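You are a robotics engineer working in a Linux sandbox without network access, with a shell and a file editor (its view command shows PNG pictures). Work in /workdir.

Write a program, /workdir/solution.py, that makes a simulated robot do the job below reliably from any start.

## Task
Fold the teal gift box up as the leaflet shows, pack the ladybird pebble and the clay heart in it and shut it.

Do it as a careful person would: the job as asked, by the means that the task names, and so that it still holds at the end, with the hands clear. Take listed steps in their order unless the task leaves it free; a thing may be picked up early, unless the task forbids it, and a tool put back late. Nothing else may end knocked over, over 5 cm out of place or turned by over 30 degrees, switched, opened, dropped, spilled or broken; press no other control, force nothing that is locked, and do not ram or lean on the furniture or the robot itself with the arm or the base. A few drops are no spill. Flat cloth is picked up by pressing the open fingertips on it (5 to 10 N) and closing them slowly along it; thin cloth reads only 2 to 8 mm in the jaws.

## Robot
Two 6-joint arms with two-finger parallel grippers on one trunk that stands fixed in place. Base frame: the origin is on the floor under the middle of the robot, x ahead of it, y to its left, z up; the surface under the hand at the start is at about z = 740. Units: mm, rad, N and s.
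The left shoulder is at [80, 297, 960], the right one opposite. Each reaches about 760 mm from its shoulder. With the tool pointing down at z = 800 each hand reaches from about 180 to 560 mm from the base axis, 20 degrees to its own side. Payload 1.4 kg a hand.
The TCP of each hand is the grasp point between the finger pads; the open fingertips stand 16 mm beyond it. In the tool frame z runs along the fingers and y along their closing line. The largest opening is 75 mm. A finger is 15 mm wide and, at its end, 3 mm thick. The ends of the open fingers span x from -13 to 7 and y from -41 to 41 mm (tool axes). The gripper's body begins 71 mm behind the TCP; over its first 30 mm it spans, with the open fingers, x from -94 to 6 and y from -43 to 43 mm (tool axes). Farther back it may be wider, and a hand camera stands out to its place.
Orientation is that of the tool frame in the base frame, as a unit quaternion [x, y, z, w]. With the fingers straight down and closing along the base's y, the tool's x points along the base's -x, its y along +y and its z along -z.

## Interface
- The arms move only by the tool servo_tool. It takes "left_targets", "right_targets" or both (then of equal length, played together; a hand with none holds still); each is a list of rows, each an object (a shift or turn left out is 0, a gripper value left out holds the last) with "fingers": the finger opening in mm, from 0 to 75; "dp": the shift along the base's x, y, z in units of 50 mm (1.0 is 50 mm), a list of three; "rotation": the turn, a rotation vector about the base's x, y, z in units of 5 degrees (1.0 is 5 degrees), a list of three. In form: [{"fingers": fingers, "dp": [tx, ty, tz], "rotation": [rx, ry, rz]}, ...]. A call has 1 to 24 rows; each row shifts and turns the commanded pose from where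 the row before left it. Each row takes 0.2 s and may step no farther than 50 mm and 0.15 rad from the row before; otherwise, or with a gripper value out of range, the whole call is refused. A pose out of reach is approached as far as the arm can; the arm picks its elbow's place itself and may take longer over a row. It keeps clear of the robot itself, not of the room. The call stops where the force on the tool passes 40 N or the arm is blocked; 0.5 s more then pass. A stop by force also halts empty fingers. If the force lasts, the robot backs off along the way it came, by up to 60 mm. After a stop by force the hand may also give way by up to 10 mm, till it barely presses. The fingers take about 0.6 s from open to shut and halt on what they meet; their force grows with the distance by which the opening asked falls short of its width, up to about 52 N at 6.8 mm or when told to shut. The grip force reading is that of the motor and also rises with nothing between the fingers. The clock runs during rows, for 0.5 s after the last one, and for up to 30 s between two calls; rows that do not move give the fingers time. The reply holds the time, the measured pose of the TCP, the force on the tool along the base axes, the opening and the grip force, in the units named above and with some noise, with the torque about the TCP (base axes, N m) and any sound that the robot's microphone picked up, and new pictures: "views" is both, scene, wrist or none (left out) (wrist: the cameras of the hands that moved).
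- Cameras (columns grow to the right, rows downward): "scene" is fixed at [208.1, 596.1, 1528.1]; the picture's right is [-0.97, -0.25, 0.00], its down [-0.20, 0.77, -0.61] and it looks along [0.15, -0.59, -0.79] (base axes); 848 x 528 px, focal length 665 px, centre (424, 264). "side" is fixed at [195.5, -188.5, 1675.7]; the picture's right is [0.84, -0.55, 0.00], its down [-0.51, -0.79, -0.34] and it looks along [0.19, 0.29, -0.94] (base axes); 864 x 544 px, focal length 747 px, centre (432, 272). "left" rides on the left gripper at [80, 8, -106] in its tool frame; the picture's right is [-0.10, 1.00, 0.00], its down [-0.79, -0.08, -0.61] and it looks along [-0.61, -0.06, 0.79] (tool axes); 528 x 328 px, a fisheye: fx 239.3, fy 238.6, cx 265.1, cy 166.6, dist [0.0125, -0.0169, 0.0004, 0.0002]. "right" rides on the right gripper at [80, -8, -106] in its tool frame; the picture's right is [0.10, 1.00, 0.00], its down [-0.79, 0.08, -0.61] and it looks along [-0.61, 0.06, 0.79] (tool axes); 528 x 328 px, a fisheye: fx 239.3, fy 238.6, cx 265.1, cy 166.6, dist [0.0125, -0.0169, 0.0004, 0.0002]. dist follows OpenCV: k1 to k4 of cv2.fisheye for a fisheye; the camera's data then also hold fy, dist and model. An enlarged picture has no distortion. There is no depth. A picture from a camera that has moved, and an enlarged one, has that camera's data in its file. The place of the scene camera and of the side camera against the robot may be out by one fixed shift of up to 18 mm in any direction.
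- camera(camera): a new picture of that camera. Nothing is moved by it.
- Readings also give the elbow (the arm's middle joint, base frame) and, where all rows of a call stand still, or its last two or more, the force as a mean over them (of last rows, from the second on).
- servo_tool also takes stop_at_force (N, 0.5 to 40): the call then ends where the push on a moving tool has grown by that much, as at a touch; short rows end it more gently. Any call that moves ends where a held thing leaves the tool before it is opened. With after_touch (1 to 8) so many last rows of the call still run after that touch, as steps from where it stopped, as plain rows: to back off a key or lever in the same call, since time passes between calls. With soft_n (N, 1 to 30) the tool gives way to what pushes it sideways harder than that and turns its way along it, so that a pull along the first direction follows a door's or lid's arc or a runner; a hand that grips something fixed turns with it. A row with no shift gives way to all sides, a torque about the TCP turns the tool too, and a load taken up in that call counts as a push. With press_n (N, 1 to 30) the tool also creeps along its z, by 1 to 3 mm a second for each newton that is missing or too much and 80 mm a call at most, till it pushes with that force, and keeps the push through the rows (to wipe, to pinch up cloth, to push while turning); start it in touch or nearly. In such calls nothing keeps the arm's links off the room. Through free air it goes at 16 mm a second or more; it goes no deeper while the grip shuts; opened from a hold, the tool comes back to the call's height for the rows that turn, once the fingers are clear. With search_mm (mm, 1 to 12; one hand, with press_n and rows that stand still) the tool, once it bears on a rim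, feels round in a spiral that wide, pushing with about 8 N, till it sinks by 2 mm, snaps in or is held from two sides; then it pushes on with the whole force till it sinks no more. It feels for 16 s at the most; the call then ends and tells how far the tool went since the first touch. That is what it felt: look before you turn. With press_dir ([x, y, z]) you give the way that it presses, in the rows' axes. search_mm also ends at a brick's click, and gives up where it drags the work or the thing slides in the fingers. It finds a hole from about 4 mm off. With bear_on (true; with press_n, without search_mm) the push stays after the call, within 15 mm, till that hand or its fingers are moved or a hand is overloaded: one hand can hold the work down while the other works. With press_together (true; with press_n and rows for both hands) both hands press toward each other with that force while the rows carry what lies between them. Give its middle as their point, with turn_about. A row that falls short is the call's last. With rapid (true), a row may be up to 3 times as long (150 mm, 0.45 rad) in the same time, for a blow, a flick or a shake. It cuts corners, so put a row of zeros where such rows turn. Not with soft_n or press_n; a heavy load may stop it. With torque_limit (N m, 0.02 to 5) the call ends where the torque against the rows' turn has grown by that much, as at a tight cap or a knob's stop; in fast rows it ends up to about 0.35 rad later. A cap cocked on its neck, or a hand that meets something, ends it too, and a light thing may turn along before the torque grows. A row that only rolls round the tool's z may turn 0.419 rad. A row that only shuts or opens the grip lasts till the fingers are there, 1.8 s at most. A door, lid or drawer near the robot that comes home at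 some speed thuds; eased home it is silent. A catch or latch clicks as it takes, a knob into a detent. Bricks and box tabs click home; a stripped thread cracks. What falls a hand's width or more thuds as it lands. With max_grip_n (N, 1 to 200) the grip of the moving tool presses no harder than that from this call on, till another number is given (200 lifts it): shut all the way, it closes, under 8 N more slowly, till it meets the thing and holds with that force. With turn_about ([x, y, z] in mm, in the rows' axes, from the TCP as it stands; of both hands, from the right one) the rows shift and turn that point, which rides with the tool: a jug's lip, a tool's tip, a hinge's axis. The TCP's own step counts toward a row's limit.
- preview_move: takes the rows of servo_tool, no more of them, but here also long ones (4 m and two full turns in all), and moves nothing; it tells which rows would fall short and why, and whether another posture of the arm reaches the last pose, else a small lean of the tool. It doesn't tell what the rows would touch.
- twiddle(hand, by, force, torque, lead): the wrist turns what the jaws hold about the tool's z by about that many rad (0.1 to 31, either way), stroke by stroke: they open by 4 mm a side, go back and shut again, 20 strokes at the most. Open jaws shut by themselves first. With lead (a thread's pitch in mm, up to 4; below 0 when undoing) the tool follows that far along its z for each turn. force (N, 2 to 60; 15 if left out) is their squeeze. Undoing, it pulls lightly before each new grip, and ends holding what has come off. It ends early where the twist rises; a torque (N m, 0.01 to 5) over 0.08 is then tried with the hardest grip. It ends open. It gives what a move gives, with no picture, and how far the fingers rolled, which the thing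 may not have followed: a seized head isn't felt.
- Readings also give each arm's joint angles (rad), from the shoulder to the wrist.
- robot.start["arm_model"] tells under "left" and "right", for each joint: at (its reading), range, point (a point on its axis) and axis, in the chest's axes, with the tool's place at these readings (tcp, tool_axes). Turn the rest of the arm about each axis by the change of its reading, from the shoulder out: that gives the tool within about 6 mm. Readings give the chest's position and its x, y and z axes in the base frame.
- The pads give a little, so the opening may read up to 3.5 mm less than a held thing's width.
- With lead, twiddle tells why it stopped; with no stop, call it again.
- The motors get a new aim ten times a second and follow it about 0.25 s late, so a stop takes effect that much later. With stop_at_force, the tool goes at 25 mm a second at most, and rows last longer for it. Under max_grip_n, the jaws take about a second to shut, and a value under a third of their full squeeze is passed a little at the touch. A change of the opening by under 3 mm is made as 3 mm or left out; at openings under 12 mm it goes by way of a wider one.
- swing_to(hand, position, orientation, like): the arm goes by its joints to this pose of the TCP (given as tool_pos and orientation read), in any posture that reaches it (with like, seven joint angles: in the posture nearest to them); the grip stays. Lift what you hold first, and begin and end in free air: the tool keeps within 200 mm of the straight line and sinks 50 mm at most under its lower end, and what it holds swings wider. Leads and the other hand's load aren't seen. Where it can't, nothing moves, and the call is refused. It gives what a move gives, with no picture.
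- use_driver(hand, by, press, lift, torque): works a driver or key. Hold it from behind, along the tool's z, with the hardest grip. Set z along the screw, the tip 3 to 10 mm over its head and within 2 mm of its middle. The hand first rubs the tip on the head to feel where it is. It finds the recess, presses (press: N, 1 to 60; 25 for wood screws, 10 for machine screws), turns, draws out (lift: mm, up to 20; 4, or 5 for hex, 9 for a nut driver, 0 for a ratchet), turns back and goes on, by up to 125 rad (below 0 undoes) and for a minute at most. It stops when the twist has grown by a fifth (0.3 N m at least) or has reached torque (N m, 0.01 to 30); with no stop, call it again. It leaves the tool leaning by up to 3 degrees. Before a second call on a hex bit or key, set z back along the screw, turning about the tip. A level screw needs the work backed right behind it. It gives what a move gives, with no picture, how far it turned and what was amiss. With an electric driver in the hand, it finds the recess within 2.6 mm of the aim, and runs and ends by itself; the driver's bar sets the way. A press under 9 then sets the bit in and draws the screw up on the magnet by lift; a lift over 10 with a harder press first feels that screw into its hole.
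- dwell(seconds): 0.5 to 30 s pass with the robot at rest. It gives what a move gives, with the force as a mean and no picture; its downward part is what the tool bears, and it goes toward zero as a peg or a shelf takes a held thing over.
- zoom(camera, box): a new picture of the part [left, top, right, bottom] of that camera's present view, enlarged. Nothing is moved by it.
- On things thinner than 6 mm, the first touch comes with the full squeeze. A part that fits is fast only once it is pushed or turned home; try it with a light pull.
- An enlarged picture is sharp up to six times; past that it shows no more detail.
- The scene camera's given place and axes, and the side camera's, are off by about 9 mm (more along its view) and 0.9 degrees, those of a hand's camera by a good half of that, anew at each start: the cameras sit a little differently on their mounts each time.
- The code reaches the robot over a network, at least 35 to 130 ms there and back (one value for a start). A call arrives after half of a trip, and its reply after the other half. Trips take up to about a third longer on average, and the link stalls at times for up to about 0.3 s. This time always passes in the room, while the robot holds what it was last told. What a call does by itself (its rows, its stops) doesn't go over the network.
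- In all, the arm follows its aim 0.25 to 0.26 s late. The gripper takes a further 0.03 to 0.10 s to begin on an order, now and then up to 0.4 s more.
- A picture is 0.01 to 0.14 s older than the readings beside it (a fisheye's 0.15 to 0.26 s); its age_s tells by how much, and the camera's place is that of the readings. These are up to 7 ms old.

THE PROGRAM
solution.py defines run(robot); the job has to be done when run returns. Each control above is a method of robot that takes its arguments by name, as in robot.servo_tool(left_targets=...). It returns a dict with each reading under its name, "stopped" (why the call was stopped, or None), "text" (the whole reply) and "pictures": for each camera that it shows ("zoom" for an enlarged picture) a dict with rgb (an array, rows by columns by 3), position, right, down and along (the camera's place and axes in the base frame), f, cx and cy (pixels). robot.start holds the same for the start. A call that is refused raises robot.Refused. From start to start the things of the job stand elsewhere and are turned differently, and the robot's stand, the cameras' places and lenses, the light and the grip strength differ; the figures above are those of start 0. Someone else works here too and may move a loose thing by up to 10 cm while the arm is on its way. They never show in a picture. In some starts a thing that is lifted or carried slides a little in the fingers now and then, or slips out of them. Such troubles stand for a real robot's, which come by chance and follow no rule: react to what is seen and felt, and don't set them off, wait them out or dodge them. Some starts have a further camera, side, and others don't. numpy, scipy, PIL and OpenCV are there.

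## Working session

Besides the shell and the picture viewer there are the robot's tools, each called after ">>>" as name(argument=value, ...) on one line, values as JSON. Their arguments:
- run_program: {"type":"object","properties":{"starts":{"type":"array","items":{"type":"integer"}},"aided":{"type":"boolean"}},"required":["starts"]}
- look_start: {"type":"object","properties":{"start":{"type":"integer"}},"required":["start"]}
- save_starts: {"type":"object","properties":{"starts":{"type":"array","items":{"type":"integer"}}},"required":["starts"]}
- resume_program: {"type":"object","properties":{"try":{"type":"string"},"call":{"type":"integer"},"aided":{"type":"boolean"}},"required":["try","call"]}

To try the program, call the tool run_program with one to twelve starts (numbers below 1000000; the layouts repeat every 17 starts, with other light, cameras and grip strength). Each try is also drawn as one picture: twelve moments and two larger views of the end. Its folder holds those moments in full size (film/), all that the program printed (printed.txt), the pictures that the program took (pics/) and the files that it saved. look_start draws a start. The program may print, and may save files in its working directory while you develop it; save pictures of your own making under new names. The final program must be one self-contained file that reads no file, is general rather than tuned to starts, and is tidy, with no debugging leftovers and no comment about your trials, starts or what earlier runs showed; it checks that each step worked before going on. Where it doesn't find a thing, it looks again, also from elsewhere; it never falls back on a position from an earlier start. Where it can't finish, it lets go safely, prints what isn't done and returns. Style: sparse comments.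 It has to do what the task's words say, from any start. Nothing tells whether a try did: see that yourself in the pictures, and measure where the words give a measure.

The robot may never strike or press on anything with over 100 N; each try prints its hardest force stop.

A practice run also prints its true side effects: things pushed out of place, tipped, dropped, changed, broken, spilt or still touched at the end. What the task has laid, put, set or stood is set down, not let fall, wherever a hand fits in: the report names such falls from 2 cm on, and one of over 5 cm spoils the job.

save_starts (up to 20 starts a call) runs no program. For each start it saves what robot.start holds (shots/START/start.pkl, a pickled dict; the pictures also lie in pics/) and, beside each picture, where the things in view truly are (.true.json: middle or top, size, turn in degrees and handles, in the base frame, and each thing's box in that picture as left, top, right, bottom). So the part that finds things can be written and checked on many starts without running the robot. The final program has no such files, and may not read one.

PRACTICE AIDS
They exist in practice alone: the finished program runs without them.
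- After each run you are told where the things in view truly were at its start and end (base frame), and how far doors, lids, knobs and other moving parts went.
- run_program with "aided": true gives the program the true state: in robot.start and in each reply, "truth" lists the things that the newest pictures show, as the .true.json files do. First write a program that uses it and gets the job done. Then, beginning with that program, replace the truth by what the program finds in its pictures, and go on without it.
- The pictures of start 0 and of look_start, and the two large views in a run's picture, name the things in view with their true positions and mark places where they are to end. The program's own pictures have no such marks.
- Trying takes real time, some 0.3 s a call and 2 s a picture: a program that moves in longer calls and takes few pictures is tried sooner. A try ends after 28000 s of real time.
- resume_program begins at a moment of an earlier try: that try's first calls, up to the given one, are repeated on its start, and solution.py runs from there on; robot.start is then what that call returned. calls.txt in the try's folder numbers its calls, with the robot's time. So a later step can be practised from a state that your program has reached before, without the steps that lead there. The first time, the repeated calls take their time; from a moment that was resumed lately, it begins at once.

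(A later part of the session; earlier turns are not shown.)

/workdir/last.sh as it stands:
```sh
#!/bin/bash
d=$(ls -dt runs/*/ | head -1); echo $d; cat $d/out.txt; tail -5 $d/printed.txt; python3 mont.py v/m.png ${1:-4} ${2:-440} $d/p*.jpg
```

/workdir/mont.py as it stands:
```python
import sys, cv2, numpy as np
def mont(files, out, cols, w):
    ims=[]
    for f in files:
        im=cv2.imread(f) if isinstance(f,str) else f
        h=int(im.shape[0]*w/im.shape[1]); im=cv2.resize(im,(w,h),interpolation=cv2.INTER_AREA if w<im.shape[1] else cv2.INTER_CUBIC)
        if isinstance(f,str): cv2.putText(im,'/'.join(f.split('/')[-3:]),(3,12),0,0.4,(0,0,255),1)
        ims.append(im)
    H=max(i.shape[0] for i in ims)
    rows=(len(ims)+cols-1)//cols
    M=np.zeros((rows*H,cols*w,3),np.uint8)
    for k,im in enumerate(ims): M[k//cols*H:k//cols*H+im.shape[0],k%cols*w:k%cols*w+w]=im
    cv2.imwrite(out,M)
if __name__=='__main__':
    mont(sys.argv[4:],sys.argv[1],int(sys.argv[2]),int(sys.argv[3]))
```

```bash
cd /workdir && ./last.sh 5 380 2>/dev/null| cut -c1-140
```

```text
runs/077_start7/
323 held R p [81.3 -3.  60.4] err [ 1.7 -2.9 -1.6] F [ 0.9 -1.   4.1] o 9.1 g 6.8 q [ 40.  25. 114.  16. 111.  34.]
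  >> 324 stops so far: 1, the hardest at 62 N
  >> 324 stopped in row 8 (left hand): the force on the tool passed its limit at 62 N (the readings are from after the stop); the commanded 
plain stopped in row 8 (left hand): the force on the tool passed its limit at 62 N (the readings are from after the stop); the commanded pos
324 plain R p [77.2 -9.  95.5] err [-2.4 -9.  33.5] F [-0.3  0.6  1.4] o 8.0 g 0.0 q [ 41.  22. 109.  25. 110.  35.]
324 plain L p [-34.5  -1.7   7.8] err [0.5 3.3 2.8] F [0.7 1.1 1.2] o 0.0 g 0.0 q [ 39.  35. 115.   5.  84. -54.]
  >> 325 stops so far: 1, the hardest at 62 N
  >> 326 stops so far: 1, the hardest at 62 N
  >> 327 stops so far: 1, the hardest at 62 N
327 held R p [85.9 -3.2 58.8] err [ 6.3 -3.2 -3.2] F [ 0.9 -0.3  2.6] o 9.6 g 8.1 q [ 40.  25. 115.  16. 112.  34.]
  >> 328 stops so far: 1, the hardest at 62 N
plus .3 None
328 plus .3 R p [ 85.6  -7.  126.3] err [ 6.  -6.9 64.3] F [-0.8  0.4 -2. ] o 8.0 g 0.1 q [ 40.  18. 107.  31. 112.  34.]
328 plus .3 L p [-37.8 -10.6   2.5] err [-2.8 -5.6 -2.5] F [-0.5 -0.2 16.2] o 0.0 g 0.2 q [ 40.  37. 112.  10.  86. -53.]
  >> 329 stops so far: 1, the hardest at 62 N
  >> 330 stops so far: 1, the hardest at 62 N
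330 held R p [86.1 -2.5 59.4] err [ 6.5 -2.5 -2.6] F [-0.2 -0.3  3.4] o 9.4 g 7.6 q [ 40.  25. 115.  15. 112.  34.]
  >> 331 stops so far: 1, the hardest at 62 N
ramp None
331 ramp R p [ 85.9  -6.9 126.1] err [ 6.3 -6.9 64.1] F [ 0.3  0.1 -3.4] o 8.0 g 0.0 q [ 40.  18. 107.  31. 112.  34.]
331 ramp L p [-38.2 -11.8   2.5] err [-3.2 -6.8 -2.5] F [-1.  -1.9 17. ] o 0.0 g 0.1 q [ 40.  37. 112.  10.  86. -53.]
  >> 332 stops so far: 1, the hardest at 62 N
  >> 333 stops so far: 1, the hardest at 62 N
333 held R p [86.5 -2.  58.6] err [ 6.9 -2.  -3.4] F [ 1.  -2.   2.9] o 9.6 g 8.8 q [ 40.  25. 115.  15. 112.  34.]
  >> 334 stops so far: 1, the hardest at 62 N
  >> 334 stopped in row 1 (right hand): the held thing left the tool; the commanded pose is now the measured one
one row stopped in row 1 (right hand): the held thing left the tool; the commanded pose is now the measured one
334 one row R p [85.1 -7.7 90.9] err [ 5.5 -7.7 28.9] F [ 0.  -0.4  0. ] o 8.0 g 0.2 q [ 40.  21. 112.  23. 111.  34.]
334 one row L p [-37.4  -8.    5.7] err [-2.4 -3.   0.7] F [-0.4  0.5  0.5] o 0.0 g 0.1 q [ 40.  36. 112.  10.  86. -53.]
  >> 335 stops so far: 1, the hardest at 62 N
  >> 336 stops so far: 1, the hardest at 62 N
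one row None
336 one row R p [ 86.8 -10.2 130.4] err [ 1.7 -2.5 39.4] F [ 1.1 -0.5 -2.8] o 8.0 g 0.0 q [ 40.  18. 106.  33. 111.  34.]
336 one row L p [-38.1 -11.4   2.6] err [-3.1 -6.4 -2.4] F [-1.3 -1.6 16. ] o 0.0 g 0.1 q [ 40.  37. 112.  10.  86. -53.]
  >> 337 stops so far: 1, the hardest at 62 N
next None
337 next R p [ 86.8  -9.8 133.2] err [ 1.7 -2.  42.2] F [ 0.2  0.  -3. ] o 8.0 g 0.0 q [ 40.  18. 106.  34. 111.  34.]
337 next L p [-38.1 -11.4   2.6] err [-3.1 -6.4 -2.4] F [-1.1 -0.7 15.2] o 0.0 g 0.0 q [ 40.  37. 112.  10.  86. -53.]
  >> 338 stops so far: 1, the hardest at 62 N
338 bear L p [-38.5 -11.2   2.7] err [-3.5 -6.2 -2.3] F [-1.4 -2.3 15.7] o 0.0 g 0.1 q [ 40.  37. 112.  10.  86. -53.]
  >> 339 stops so far: 1, the hardest at 62 N
  >> 340 stops so far: 1, the hardest at 62 N
340 held R p [85.8 -0.4 63.6] err [ 6.2 -0.4  1.6] F [ 1.7 -0.2  2.5] o 9.1 g 6.0 q [ 40.  25. 114.  16. 113.  34.]
  >> 341 stops so far: 1, the hardest at 62 N
  >> 341 stopped in row 5 (right hand): the held thing left the tool; the commanded pose is now the measured one
bear stopped in row 5 (right hand): the held thing left the tool; the commanded pose is now the measured one
341 bear R p [84.1 -2.7 99.7] err [ 4.5 -2.7 37.7] F [-0.1 -1.2 -0.6] o 8.0 g 0.1 q [ 40.  21. 110.  25. 112.  34.]
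341 bear L p [-38.2 -12.4   2.8] err [-3.2 -7.4 -2.2] F [-1.1 -0.8 14.1] o 0.0 g 0.0 q [ 40.  37. 112.  10.  86. -53.]
  >> 342 stops so far: 1, the hardest at 62 N
342 after L p [-38.2 -12.4   2.8] err [-3.2 -7.4 -2.2] F [-1.3 -0.6 14.5] o 0.0 g 0.0 q [ 40.  37. 112.  10.  86. -53.]
```

```bash
cd /workdir; ls; wc -l src/* dev/*.py; cat build.sh last.sh
```

```text
build.sh
dev
ed.py
last.sh
lg.py
mont.py
pics
runs
shots
solution.py
src
start0
t1.py
t10.py
t2.py
t3.py
t4.py
t5.py
t6.py
t7.py
t8.py
t9.py
v
  195 src/a_arm.py
   55 src/b_box.py
  125 src/d_hands.py
  227 src/e_job.py
  138 dev/arm.py
   60 dev/base0.py
   71 dev/base1.py
    3 dev/cal15.py
    4 dev/cal7.py
   84 dev/dbg.py
   19 dev/e1.py
   24 dev/e2.py
   35 dev/e3.py
   41 dev/fake.py
   36 dev/kin.py
   44 dev/track0.py
   12 dev/util.py
   14 dev/x1.py
   19 dev/x2.py
 1206 total
#!/bin/bash
cat src/a_arm.py src/b_box.py $(ls src/c_*.py 2>/dev/null) src/d_hands.py src/e_job.py dev/dbg.py dev/cal7.py "$@" > solution.py; python3 -c "import ast;ast.parse(open('solution.py').read())"
#!/bin/bash
d=$(ls -dt runs/*/ | head -1); echo $d; cat $d/out.txt; tail -5 $d/printed.txt; python3 mont.py v/m.png ${1:-4} ${2:-440} $d/p*.jpg
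```

```bash
cd /workdir; cat src/a_arm.py src/b_box.py
```

```text
import re
from contextlib import suppress
from functools import cache
from itertools import product

import cv2
import numpy as np
from scipy import ndimage as ndi
from scipy.spatial.transform import Rotation

NAME = {-1: "left", 1: "right"}
TABLE = 740.0
TIP = np.array([1.0, 0.0, 16.0])
STIFFNESS = np.array([80.0, 80.0, 80.0, 10.0, 10.0, 10.0])
FRICTION = np.radians([0.2, 0.36, 0.44, 0.36, 0.24, 0.28])
SAG = np.radians([0, 0.05, 0.02, 0.45, 0.5, 0])
WEIGHTS = np.triu(np.ones((6, 6))) * np.array([0, 1.47, 0.98, 0.47, 0.4, 0.6]) * 9.81e-3

# Balls (x, y, z, radius) that cover a finger and the rest of the hand, from the fingertips.
FINGER = np.array([(0, 0, -5, 5), (-6, 0, -17, 9), (-3, 0, -33, 9), (-23, 0, -33, 10), (-9, 3, -55, 15), (-36, 3, -55, 16), (-12, 9, -76, 19), (-48, 8, -76, 21)])
PALM = np.array([(x, y, -102, 21) for x in (-13, -45, -77) for y in (-27, 0, 27)] + [(-45, 0, -138, 35), (-45, 0, -178, 40), (22, 0, -115, 12), (48, 0, -122, 14), (88, 0, -132, 32)])

inv, norm = np.linalg.inv, np.linalg.norm


class Trouble(Exception):
    pass


def cos(deg):
    return np.cos(np.radians(deg))


def sin(deg):
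    return np.sin(np.radians(deg))


def rot(v):
    return cv2.Rodrigues(np.asarray(v, float))[0]


def rotvec(R):
    return Rotation.from_matrix(R).as_rotvec()


def unit(v):
    v = np.asarray(v, float)
    return v / (norm(v, axis=-1, keepdims=True) + 1e-12)


def wrap(deg):
    return (deg + 180) % 360 - 180


def steps(a, b, size):
    return np.linspace(a, b, int(np.ceil(abs(b - a) / size)) + 1)


def frame(p=(0, 0, 0), R=np.eye(3)):
    T = np.eye(4)
    T[:3, :3], T[:3, 3] = R, p
    return T


def twist(x):
    return frame(x[:3], rot(x[3:6]))


def on_table(x, y, yaw):
    return frame([x, y, TABLE], rot([0, 0, np.radians(yaw)]))


def turn_about(point, axis, deg):
    R = rot(np.radians(deg) * np.asarray(axis))
    return frame(point - R @ point, R)


def apply(T, P):
    return np.asarray(P, float) @ T[:3, :3].T + T[:3, 3]


def blend(A, B, s):
    return frame(A[:3, 3] + s * (B - A)[:3, 3], rot(s * rotvec(B[:3, :3] @ A[:3, :3].T)) @ A[:3, :3])


def tool(point, wrist, camera, side=1):
    """Fingertips at point, with the wrist and the camera that way from them; side -1 mirrors all in x."""
    mirror = np.array([side, 1.0, 1.0])
    z, x = -unit(wrist * mirror), camera * mirror
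    x = unit(x - z * (z @ x))
    return frame(point * mirror, np.c_[x, np.cross(z, x), z])


def shifted(T, *by):
    return frame(by) @ T


def backed(T, by):
    return T @ frame([0, 0, -by])


class Arm:
    """Kinematics of one arm, as its motors read it and as it truly stands."""

    KEEP = [0, 1, 3, 4, 5, 6]

    def __init__(self, name, start):
        model, chest = start["arm_model"][name], np.array(start["chest position"])
        self.name = name
        self.at, self.range, point, axis = (np.array(model[k])[self.KEEP] for k in ("at", "range", "point", "axis"))
        self.point, self.axis = point + chest, unit(axis)
        self.tcp = frame(model["tcp"] + chest, rot(rotvec(np.array(model["tool_axes"]).T)))
        self.errors = np.zeros(21)  # joint offsets, arm's foot, camera's mount, fingertips
        self.read(start)
        self.settle()

    def read(self, reply):
        get = lambda key: np.array(reply[f"{self.name}_{key}"])
        self.reading = frame(get("tool_pos"), Rotation.from_quat(get("orientation")).as_matrix())
        self.q = self.solve(self.reading, get("joint angles")[self.KEEP], self.nominal)[0]
        self.opening = float(get("opening"))

    def settle(self):
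        self.command, self.aim_q, self.load, self.lead = self.reading, self.q, np.zeros(6), np.zeros(6)

    def nominal(self, q):
        R, t = np.eye(3), np.zeros(3)
        points, axes = np.empty((6, 3)), np.empty((6, 3))
        for j, (p, a) in enumerate(zip(self.point, self.axis)):
            points[j], axes[j] = R @ p + t, R @ a
            R = R @ rot(a * (q[j] - self.at[j]))
            t = points[j] - R @ p
        return frame(t, R) @ self.tcp, points, axes

    def true(self, q):
        T, points, axes = self.nominal(q)
        centres = np.array([points[0], points[1:3].mean(0), points[2:4].mean(0), *points[4:], apply(T, [-44, 0, -95])])
        lever = WEIGHTS @ centres - WEIGHTS.sum(1)[:, None] * points
        torque = axes[:, 1] * lever[:, 0] - axes[:, 0] * lever[:, 1]
        T, points, axes = self.nominal(q + self.errors[:6] + SAG * torque)
        foot = frame(self.point[0]) @ twist(self.errors[6:12]) @ frame(-self.point[0])
        return foot @ T @ frame(TIP + self.errors[18:]), apply(foot, points), axes @ foot[:3, :3].T

    def solve(self, goal, q, model):
        for _ in range(30):
            T, points, axes = model(q)
            miss = np.r_[goal[:3, 3] - T[:3, 3], 200 * rotvec(goal[:3, :3] @ T[:3, :3].T)]
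            if norm(miss) < 0.03:
                break
            J = np.c_[np.cross(axes, T[:3, 3] - points), 200 * axes]
            step = np.linalg.solve(J @ J.T + (20 + miss @ miss / 4) * np.eye(6), J @ miss)
            q = np.clip(q + step * min(1, 0.5 / np.abs(step).max()), *self.range.T)
        return q, norm(miss)

    def posture(self, goal):
        """Joint angles for goal, or None if the arm can't take it with room to spare."""
        out = apply(goal, [-45, 0, -182]) - self.point[0]
        q, miss = self.solve(goal, np.array([-np.arctan2(out[1], out[0]), 0.8, 1.5, 0.8, 1.57, 0]), self.true)
        spare = min(*(q - self.range[:, 0]), *(self.range[:, 1] - q))
        bulk = apply(goal, [[88, 0, -132], [-45, 0, -110], [-45, 0, -182]])
        near_trunk = (bulk[:, 0] < [215, 240, 230]) & (bulk[:, 2] < 950)
        cramped = near_trunk.any() or norm((bulk[0] - self.point[0])[:2]) < 120
        return q if miss < 1 and spare > 0.08 and q[2] > 0.65 and not cramped else None

    def balls(self, q, opening):
        T, points, axes = self.true(q)
        finger = FINGER + (0, opening / 2, 0, 0)
        hand = np.r_[finger, finger * (1, -1, 1, 1), PALM]
        links = [apply(T, [-45, 0, -182]) + 68 * axes[4], *np.linspace(points[3], points[2], 5)]
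        return np.c_[np.r_[apply(T, hand[:, :3]), links], np.r_[hand[:, 3], [40] * 6]]

    @property
    def pose(self):
        return self.true(self.q)[0]

    @property
    def aim(self):
        return self.true(self.aim_q)[0]

    def target(self, goal, load):
        """The command that brings the tips to goal and has the soft joints push there with load."""
        q = self.solve(goal, self.aim_q, self.true)[0]
        self.lead = np.clip(self.lead + 1.6 * (q - self.aim_q), -FRICTION, FRICTION)
        self.aim_q, self.load = q, load
        T, points, axes = self.true(q)
        torque = np.c_[np.cross(axes, T[:3, 3] - points), axes] @ load / 1000
        return self.nominal(q + self.lead + torque * (1 / STIFFNESS + SAG))[0]

    def row(self, target, opening):
        old, new = self.command, self.command if target is None else target
        shift, turn = (new - old)[:3, 3], rotvec(new[:3, :3] @ old[:3, :3].T)
        part = 1 / max(1, norm(shift) / 49, norm(turn) / 0.148)
        self.command = blend(old, new, part)
        row = {"dp": (part * shift / 50).tolist(), "rotation": (part * np.degrees(turn) / 5).tolist()}
        return row if opening is None else dict(row, fingers=float(opening))


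CARD = 3.0
CORNER = [(47.5 + 20 * cos(a), 241 + 20 * sin(a)) for a in (0, 30, 60, 90)]

# The flat blank, x along its length and y toward the lid. name: parent, hinge point, way out from it, outline.
MIDDLE = {
    "base": (None, (0, 0), (0, 1), [(83, -49), (83, 49)]),
    "front": ("base", (0, -49), (0, -1), [(80, -110), (80, -49)]),
    "back": ("base", (0, 49), (0, 1), [(80, 49), (80, 110)]),
    "lid": ("back", (0, 110), (0, 1), [(72.3, 110), (72.3, 204.3)]),
    "tuck": ("lid", (0, 204.3), (0, 1), [(67.5, 204.3), *CORNER]),
}
PAIRED = {
    "front ear": ("front", (80, 0), (1, 0), [(80, -108.3), (100, -106.5), (125, -91.5), (125, -52.5), (80, -52.5)]),
    "back ear": ("back", (80, 0), (1, 0), [(80, 52.5), (125, 52.5), (125, 91.5), (100, 106.5), (80, 108.3)]),
    "wing": ("lid", (72.3, 0), (1, 0), [(72.3, 112.5), (92, 119.5), (101, 126), (113, 138), (124.3, 153), (124.3, 181), (72.3, 199.6)]),
    "outer": ("base", (83, 0), (1, 0), [(83, -50.6), (144.2, -50.6), (144.2, 50.6), (83, 50.6)]),
    "top": ("outer", (144.2, 0), (1, 0), [(144.2, -46.5), (151, -46.3), (151, 46.3), (144.2, 46.5)]),
    "inner": ("top", (151, 0), (1, 0), [(151, -46.3), (210.7, -43.8), (210.7, 43.8), (151, 46.3)]),
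}


class Panel:
    def __init__(self, parent, hinge, out, outline):
        self.parent, self.outline = parent, np.array(outline, float)
        self.hinge, self.out = np.array([*hinge, CARD / 2]), np.array([*out, 0.0])
        self.axis = np.cross(self.out, [0, 0, 1])
        self.normals = unit(np.roll(self.outline, -1, 0) - self.outline)[:, ::-1] * (1, -1)

    def beyond(self, P):
        return (P[..., :2] @ self.normals.T - np.sum(self.normals * self.outline, 1)).max(-1)

    def distance(self, P):
        return np.hypot(np.maximum(self.beyond(P), 0), P[..., 2] - CARD / 2)


def make_panels():
    panels = {name: Panel(*spec[:3], spec[3] + [(-x, y) for x, y in spec[3][::-1]]) for name, spec in MIDDLE.items()}
    for side in NAME:
        for name, (parent, hinge, _, outline) in PAIRED.items():
            parent = (parent, side) if parent in PAIRED else parent
            panels[name, side] = Panel(parent, (side * hinge[0], 0), (side, 0), [(side * x, y) for x, y in outline[::side]])
    return panels


PANELS = make_panels()


def folded(angles):
    """For each panel, the transform from the flat blank to its folded place."""
    frames = {None: np.eye(4)}
    for name, panel in PANELS.items():
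        frames[name] = frames[panel.parent] @ turn_about(panel.hinge, panel.axis, angles.get(name, 0))
    return frames
```

```bash
cd /workdir; cat src/d_hands.py
```

```text
class Hands:
    """Moves the fingertips through poses given in the frame of the box."""

    def __init__(self, robot):
        self.robot = robot
        self.arms = {side: Arm(name, robot.start) for side, name in NAME.items()}
        self.place = np.zeros(3)
        self.angles = dict.fromkeys(list(PANELS)[1:], 0.0)
        self.obstacles = np.array([(0.0, 0, 0, 1)])
        self.clicks = 0

    @property
    def box(self):
        return on_table(*self.place)

    def call(self, name, **arguments):
        reply = getattr(self.robot, name)(**arguments)
        for arm in self.arms.values():
            arm.read(reply)
        self.clicks += "click" in reply["text"]
        return reply

    def aim(self, side):
        return inv(self.box) @ self.arms[side].aim

    def pose(self, side):
        return inv(self.box) @ self.arms[side].pose

    def play(self, targets, carrying=False, **options):
        """targets: per side, equally many pairs of command and opening."""
        done = 0
        while done < (count := max(map(len, targets.values()))):
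            rows = {NAME[side] + "_targets": [self.arms[side].row(*t) for t in pairs[done:done + 24]] for side, pairs in targets.items()}
            reply = self.call("servo_tool", **rows, **options)
            why = reply["stopped"] or "out of reach" * ("out of reach" in reply["text"])
            slip = re.search(r"row (\d+).*left the tool", reply["text"])
            done += int(slip[1]) if slip else 24
            if why and (carrying or not slip):
                for arm in self.arms.values():
                    if reply["stopped"] or arm.name + "_targets" in rows:
                        arm.settle()
                raise Trouble(f"a move was cut short ({why})")
            for side, arm in self.arms.items() if slip else ():
                pairs = targets.get(side, [(arm.command, None)] * count)
                targets[side], arm.command = pairs + pairs[-1:] * 2, arm.reading

    def move(self, paths, step=25, **options):
        """paths: per side, poses or (pose, load) or (pose, load, opening); the hands keep in step."""
        targets = {side: [] for side in paths}
        for k in range(max(map(len, paths.values()))):
            legs, count = [], 1
            for side, path in paths.items():
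                point, arm = path[min(k, len(path) - 1)], self.arms[side]
                T, load, *opening = point if isinstance(point, tuple) else (point, (0, 0, 0))
                A, B = arm.aim, self.box @ T
                F, G = arm.load, (np.r_[load, 0, 0, 0][:6].reshape(2, 3) @ self.box[:3, :3].T).ravel()
                turn = norm(rotvec(B[:3, :3] @ A[:3, :3].T))
                count = max(count, norm((B - A)[:3, 3]) / step, turn / 0.12 + norm((G - F)[:3]) / 5)
                legs.append((side, A, B, F, G, opening[0] if opening else None))
            for side, A, B, F, G, opening in legs:
                targets[side] += [(self.arms[side].target(blend(A, B, s), F + s * (G - F)), opening) for s in steps(0, 1, 1 / count)[1:]]
        self.play(targets, **options)

    def go(self, side, *path, **options):
        self.move({side: path}, **options)

    def room(self, side, postures, opening=0, angles=None, alone=False):
        """How far the arm stays from everything, for each posture and each of its balls."""
        balls = np.array([self.arms[side].balls(q, opening) for q in postures])
        P, other = balls[..., :3], self.arms[-side]
        things = self.obstacles if alone else np.r_[self.obstacles, other.balls(other.aim_q, other.opening) + (0, 0, 0, 8)]
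        frames = folded(angles or self.angles)
        gaps = [panel.distance(apply(inv(self.box @ frames[name]), P)) for name, panel in PANELS.items()]
        gaps += [P[..., 2] - TABLE, np.maximum(P[..., 0] - 170, P[..., 2] - 900)]
        gaps += [(norm(P[:, :, None] - things[:, :3], axis=-1) - things[:, 3]).min(-1)]
        return np.min(gaps, 0) - balls[..., 3]

    def route(self, side, goal, opening):
        """The shortest clear chain of postures to goal, by way of up to two others."""
        arm = self.arms[side]
        ends = [arm.aim_q, arm.posture(goal)]
        if ends[1] is None:
            raise Trouble(f"the {arm.name} arm can't reach {np.round(goal[:3, 3])}")
        first, last = self.room(side, ends, opening)
        span = lambda a, b: norm((a - b) * (400, 400, 350, 250, 200, 110), axis=-1)

        @cache
        def lack(i, k):
            qs = nodes[i] + np.outer(steps(0, 1, 18 / (1 + span(nodes[i], nodes[k]))), nodes[k] - nodes[i])
            need = np.minimum(first - 8 + 0.08 * span(qs, ends[0])[:, None], last - 8 + 0.08 * span(qs, ends[1])[:, None])
            return max(0, (np.minimum(need, 18) - self.room(side, qs, opening)).max())

        nodes, near = list(ends), ([], [])
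        if not lack(0, 1):
            return ends
        for T, group in zip((arm.aim, goal), near):
            for back, out, up in product((0, 70), (0, 70, 170), (0, 50, 120, 200)):
                q = arm.posture(shifted(T, -back, -side * out, up))
                if q is not None:
                    group.append(len(nodes))
                    nodes.append(q)
        chains = sorted(((0, i, k, 1) for i, k in product(*near)), key=lambda c: sum(span(nodes[i], nodes[k]) for i, k in zip(c, c[1:])))
        for slack in (0, 6, 12, 20):
            for chain in chains:
                if all(lack(chain[i], chain[i + 1]) <= slack for i in (0, 2, 1)):
                    return [nodes[i] for i in chain]
        raise Trouble(f"the {arm.name} arm has no clear way")

    def swing(self, side, goal, opening=None):
        """A free move, evenly in all joints."""
        arm, targets = self.arms[side], []
        chain = self.route(side, self.box @ goal, max(arm.opening, opening or 0))
        for start, end in zip(chain, chain[1:]):
            A, B = arm.true(start)[0], arm.true(end)[0]
            count = 1 + 1.1 * max(norm((B - A)[:3, 3]) / 34, norm(rotvec(B[:3, :3] @ A[:3, :3].T)) / 0.12, np.abs(end - start).max() / 0.12)
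            targets += [(arm.target(arm.true(start + s * (end - start))[0], np.zeros(6)), opening) for s in [*steps(0, 1, 1 / count)[1:], 1]]
        self.play({side: targets})

    def grip(self, side, opening, force=200):
        self.play({side: [(None, opening)] * 4}, max_grip_n=force)

    def wait(self, seconds):
        self.call("dwell", seconds=seconds)
```

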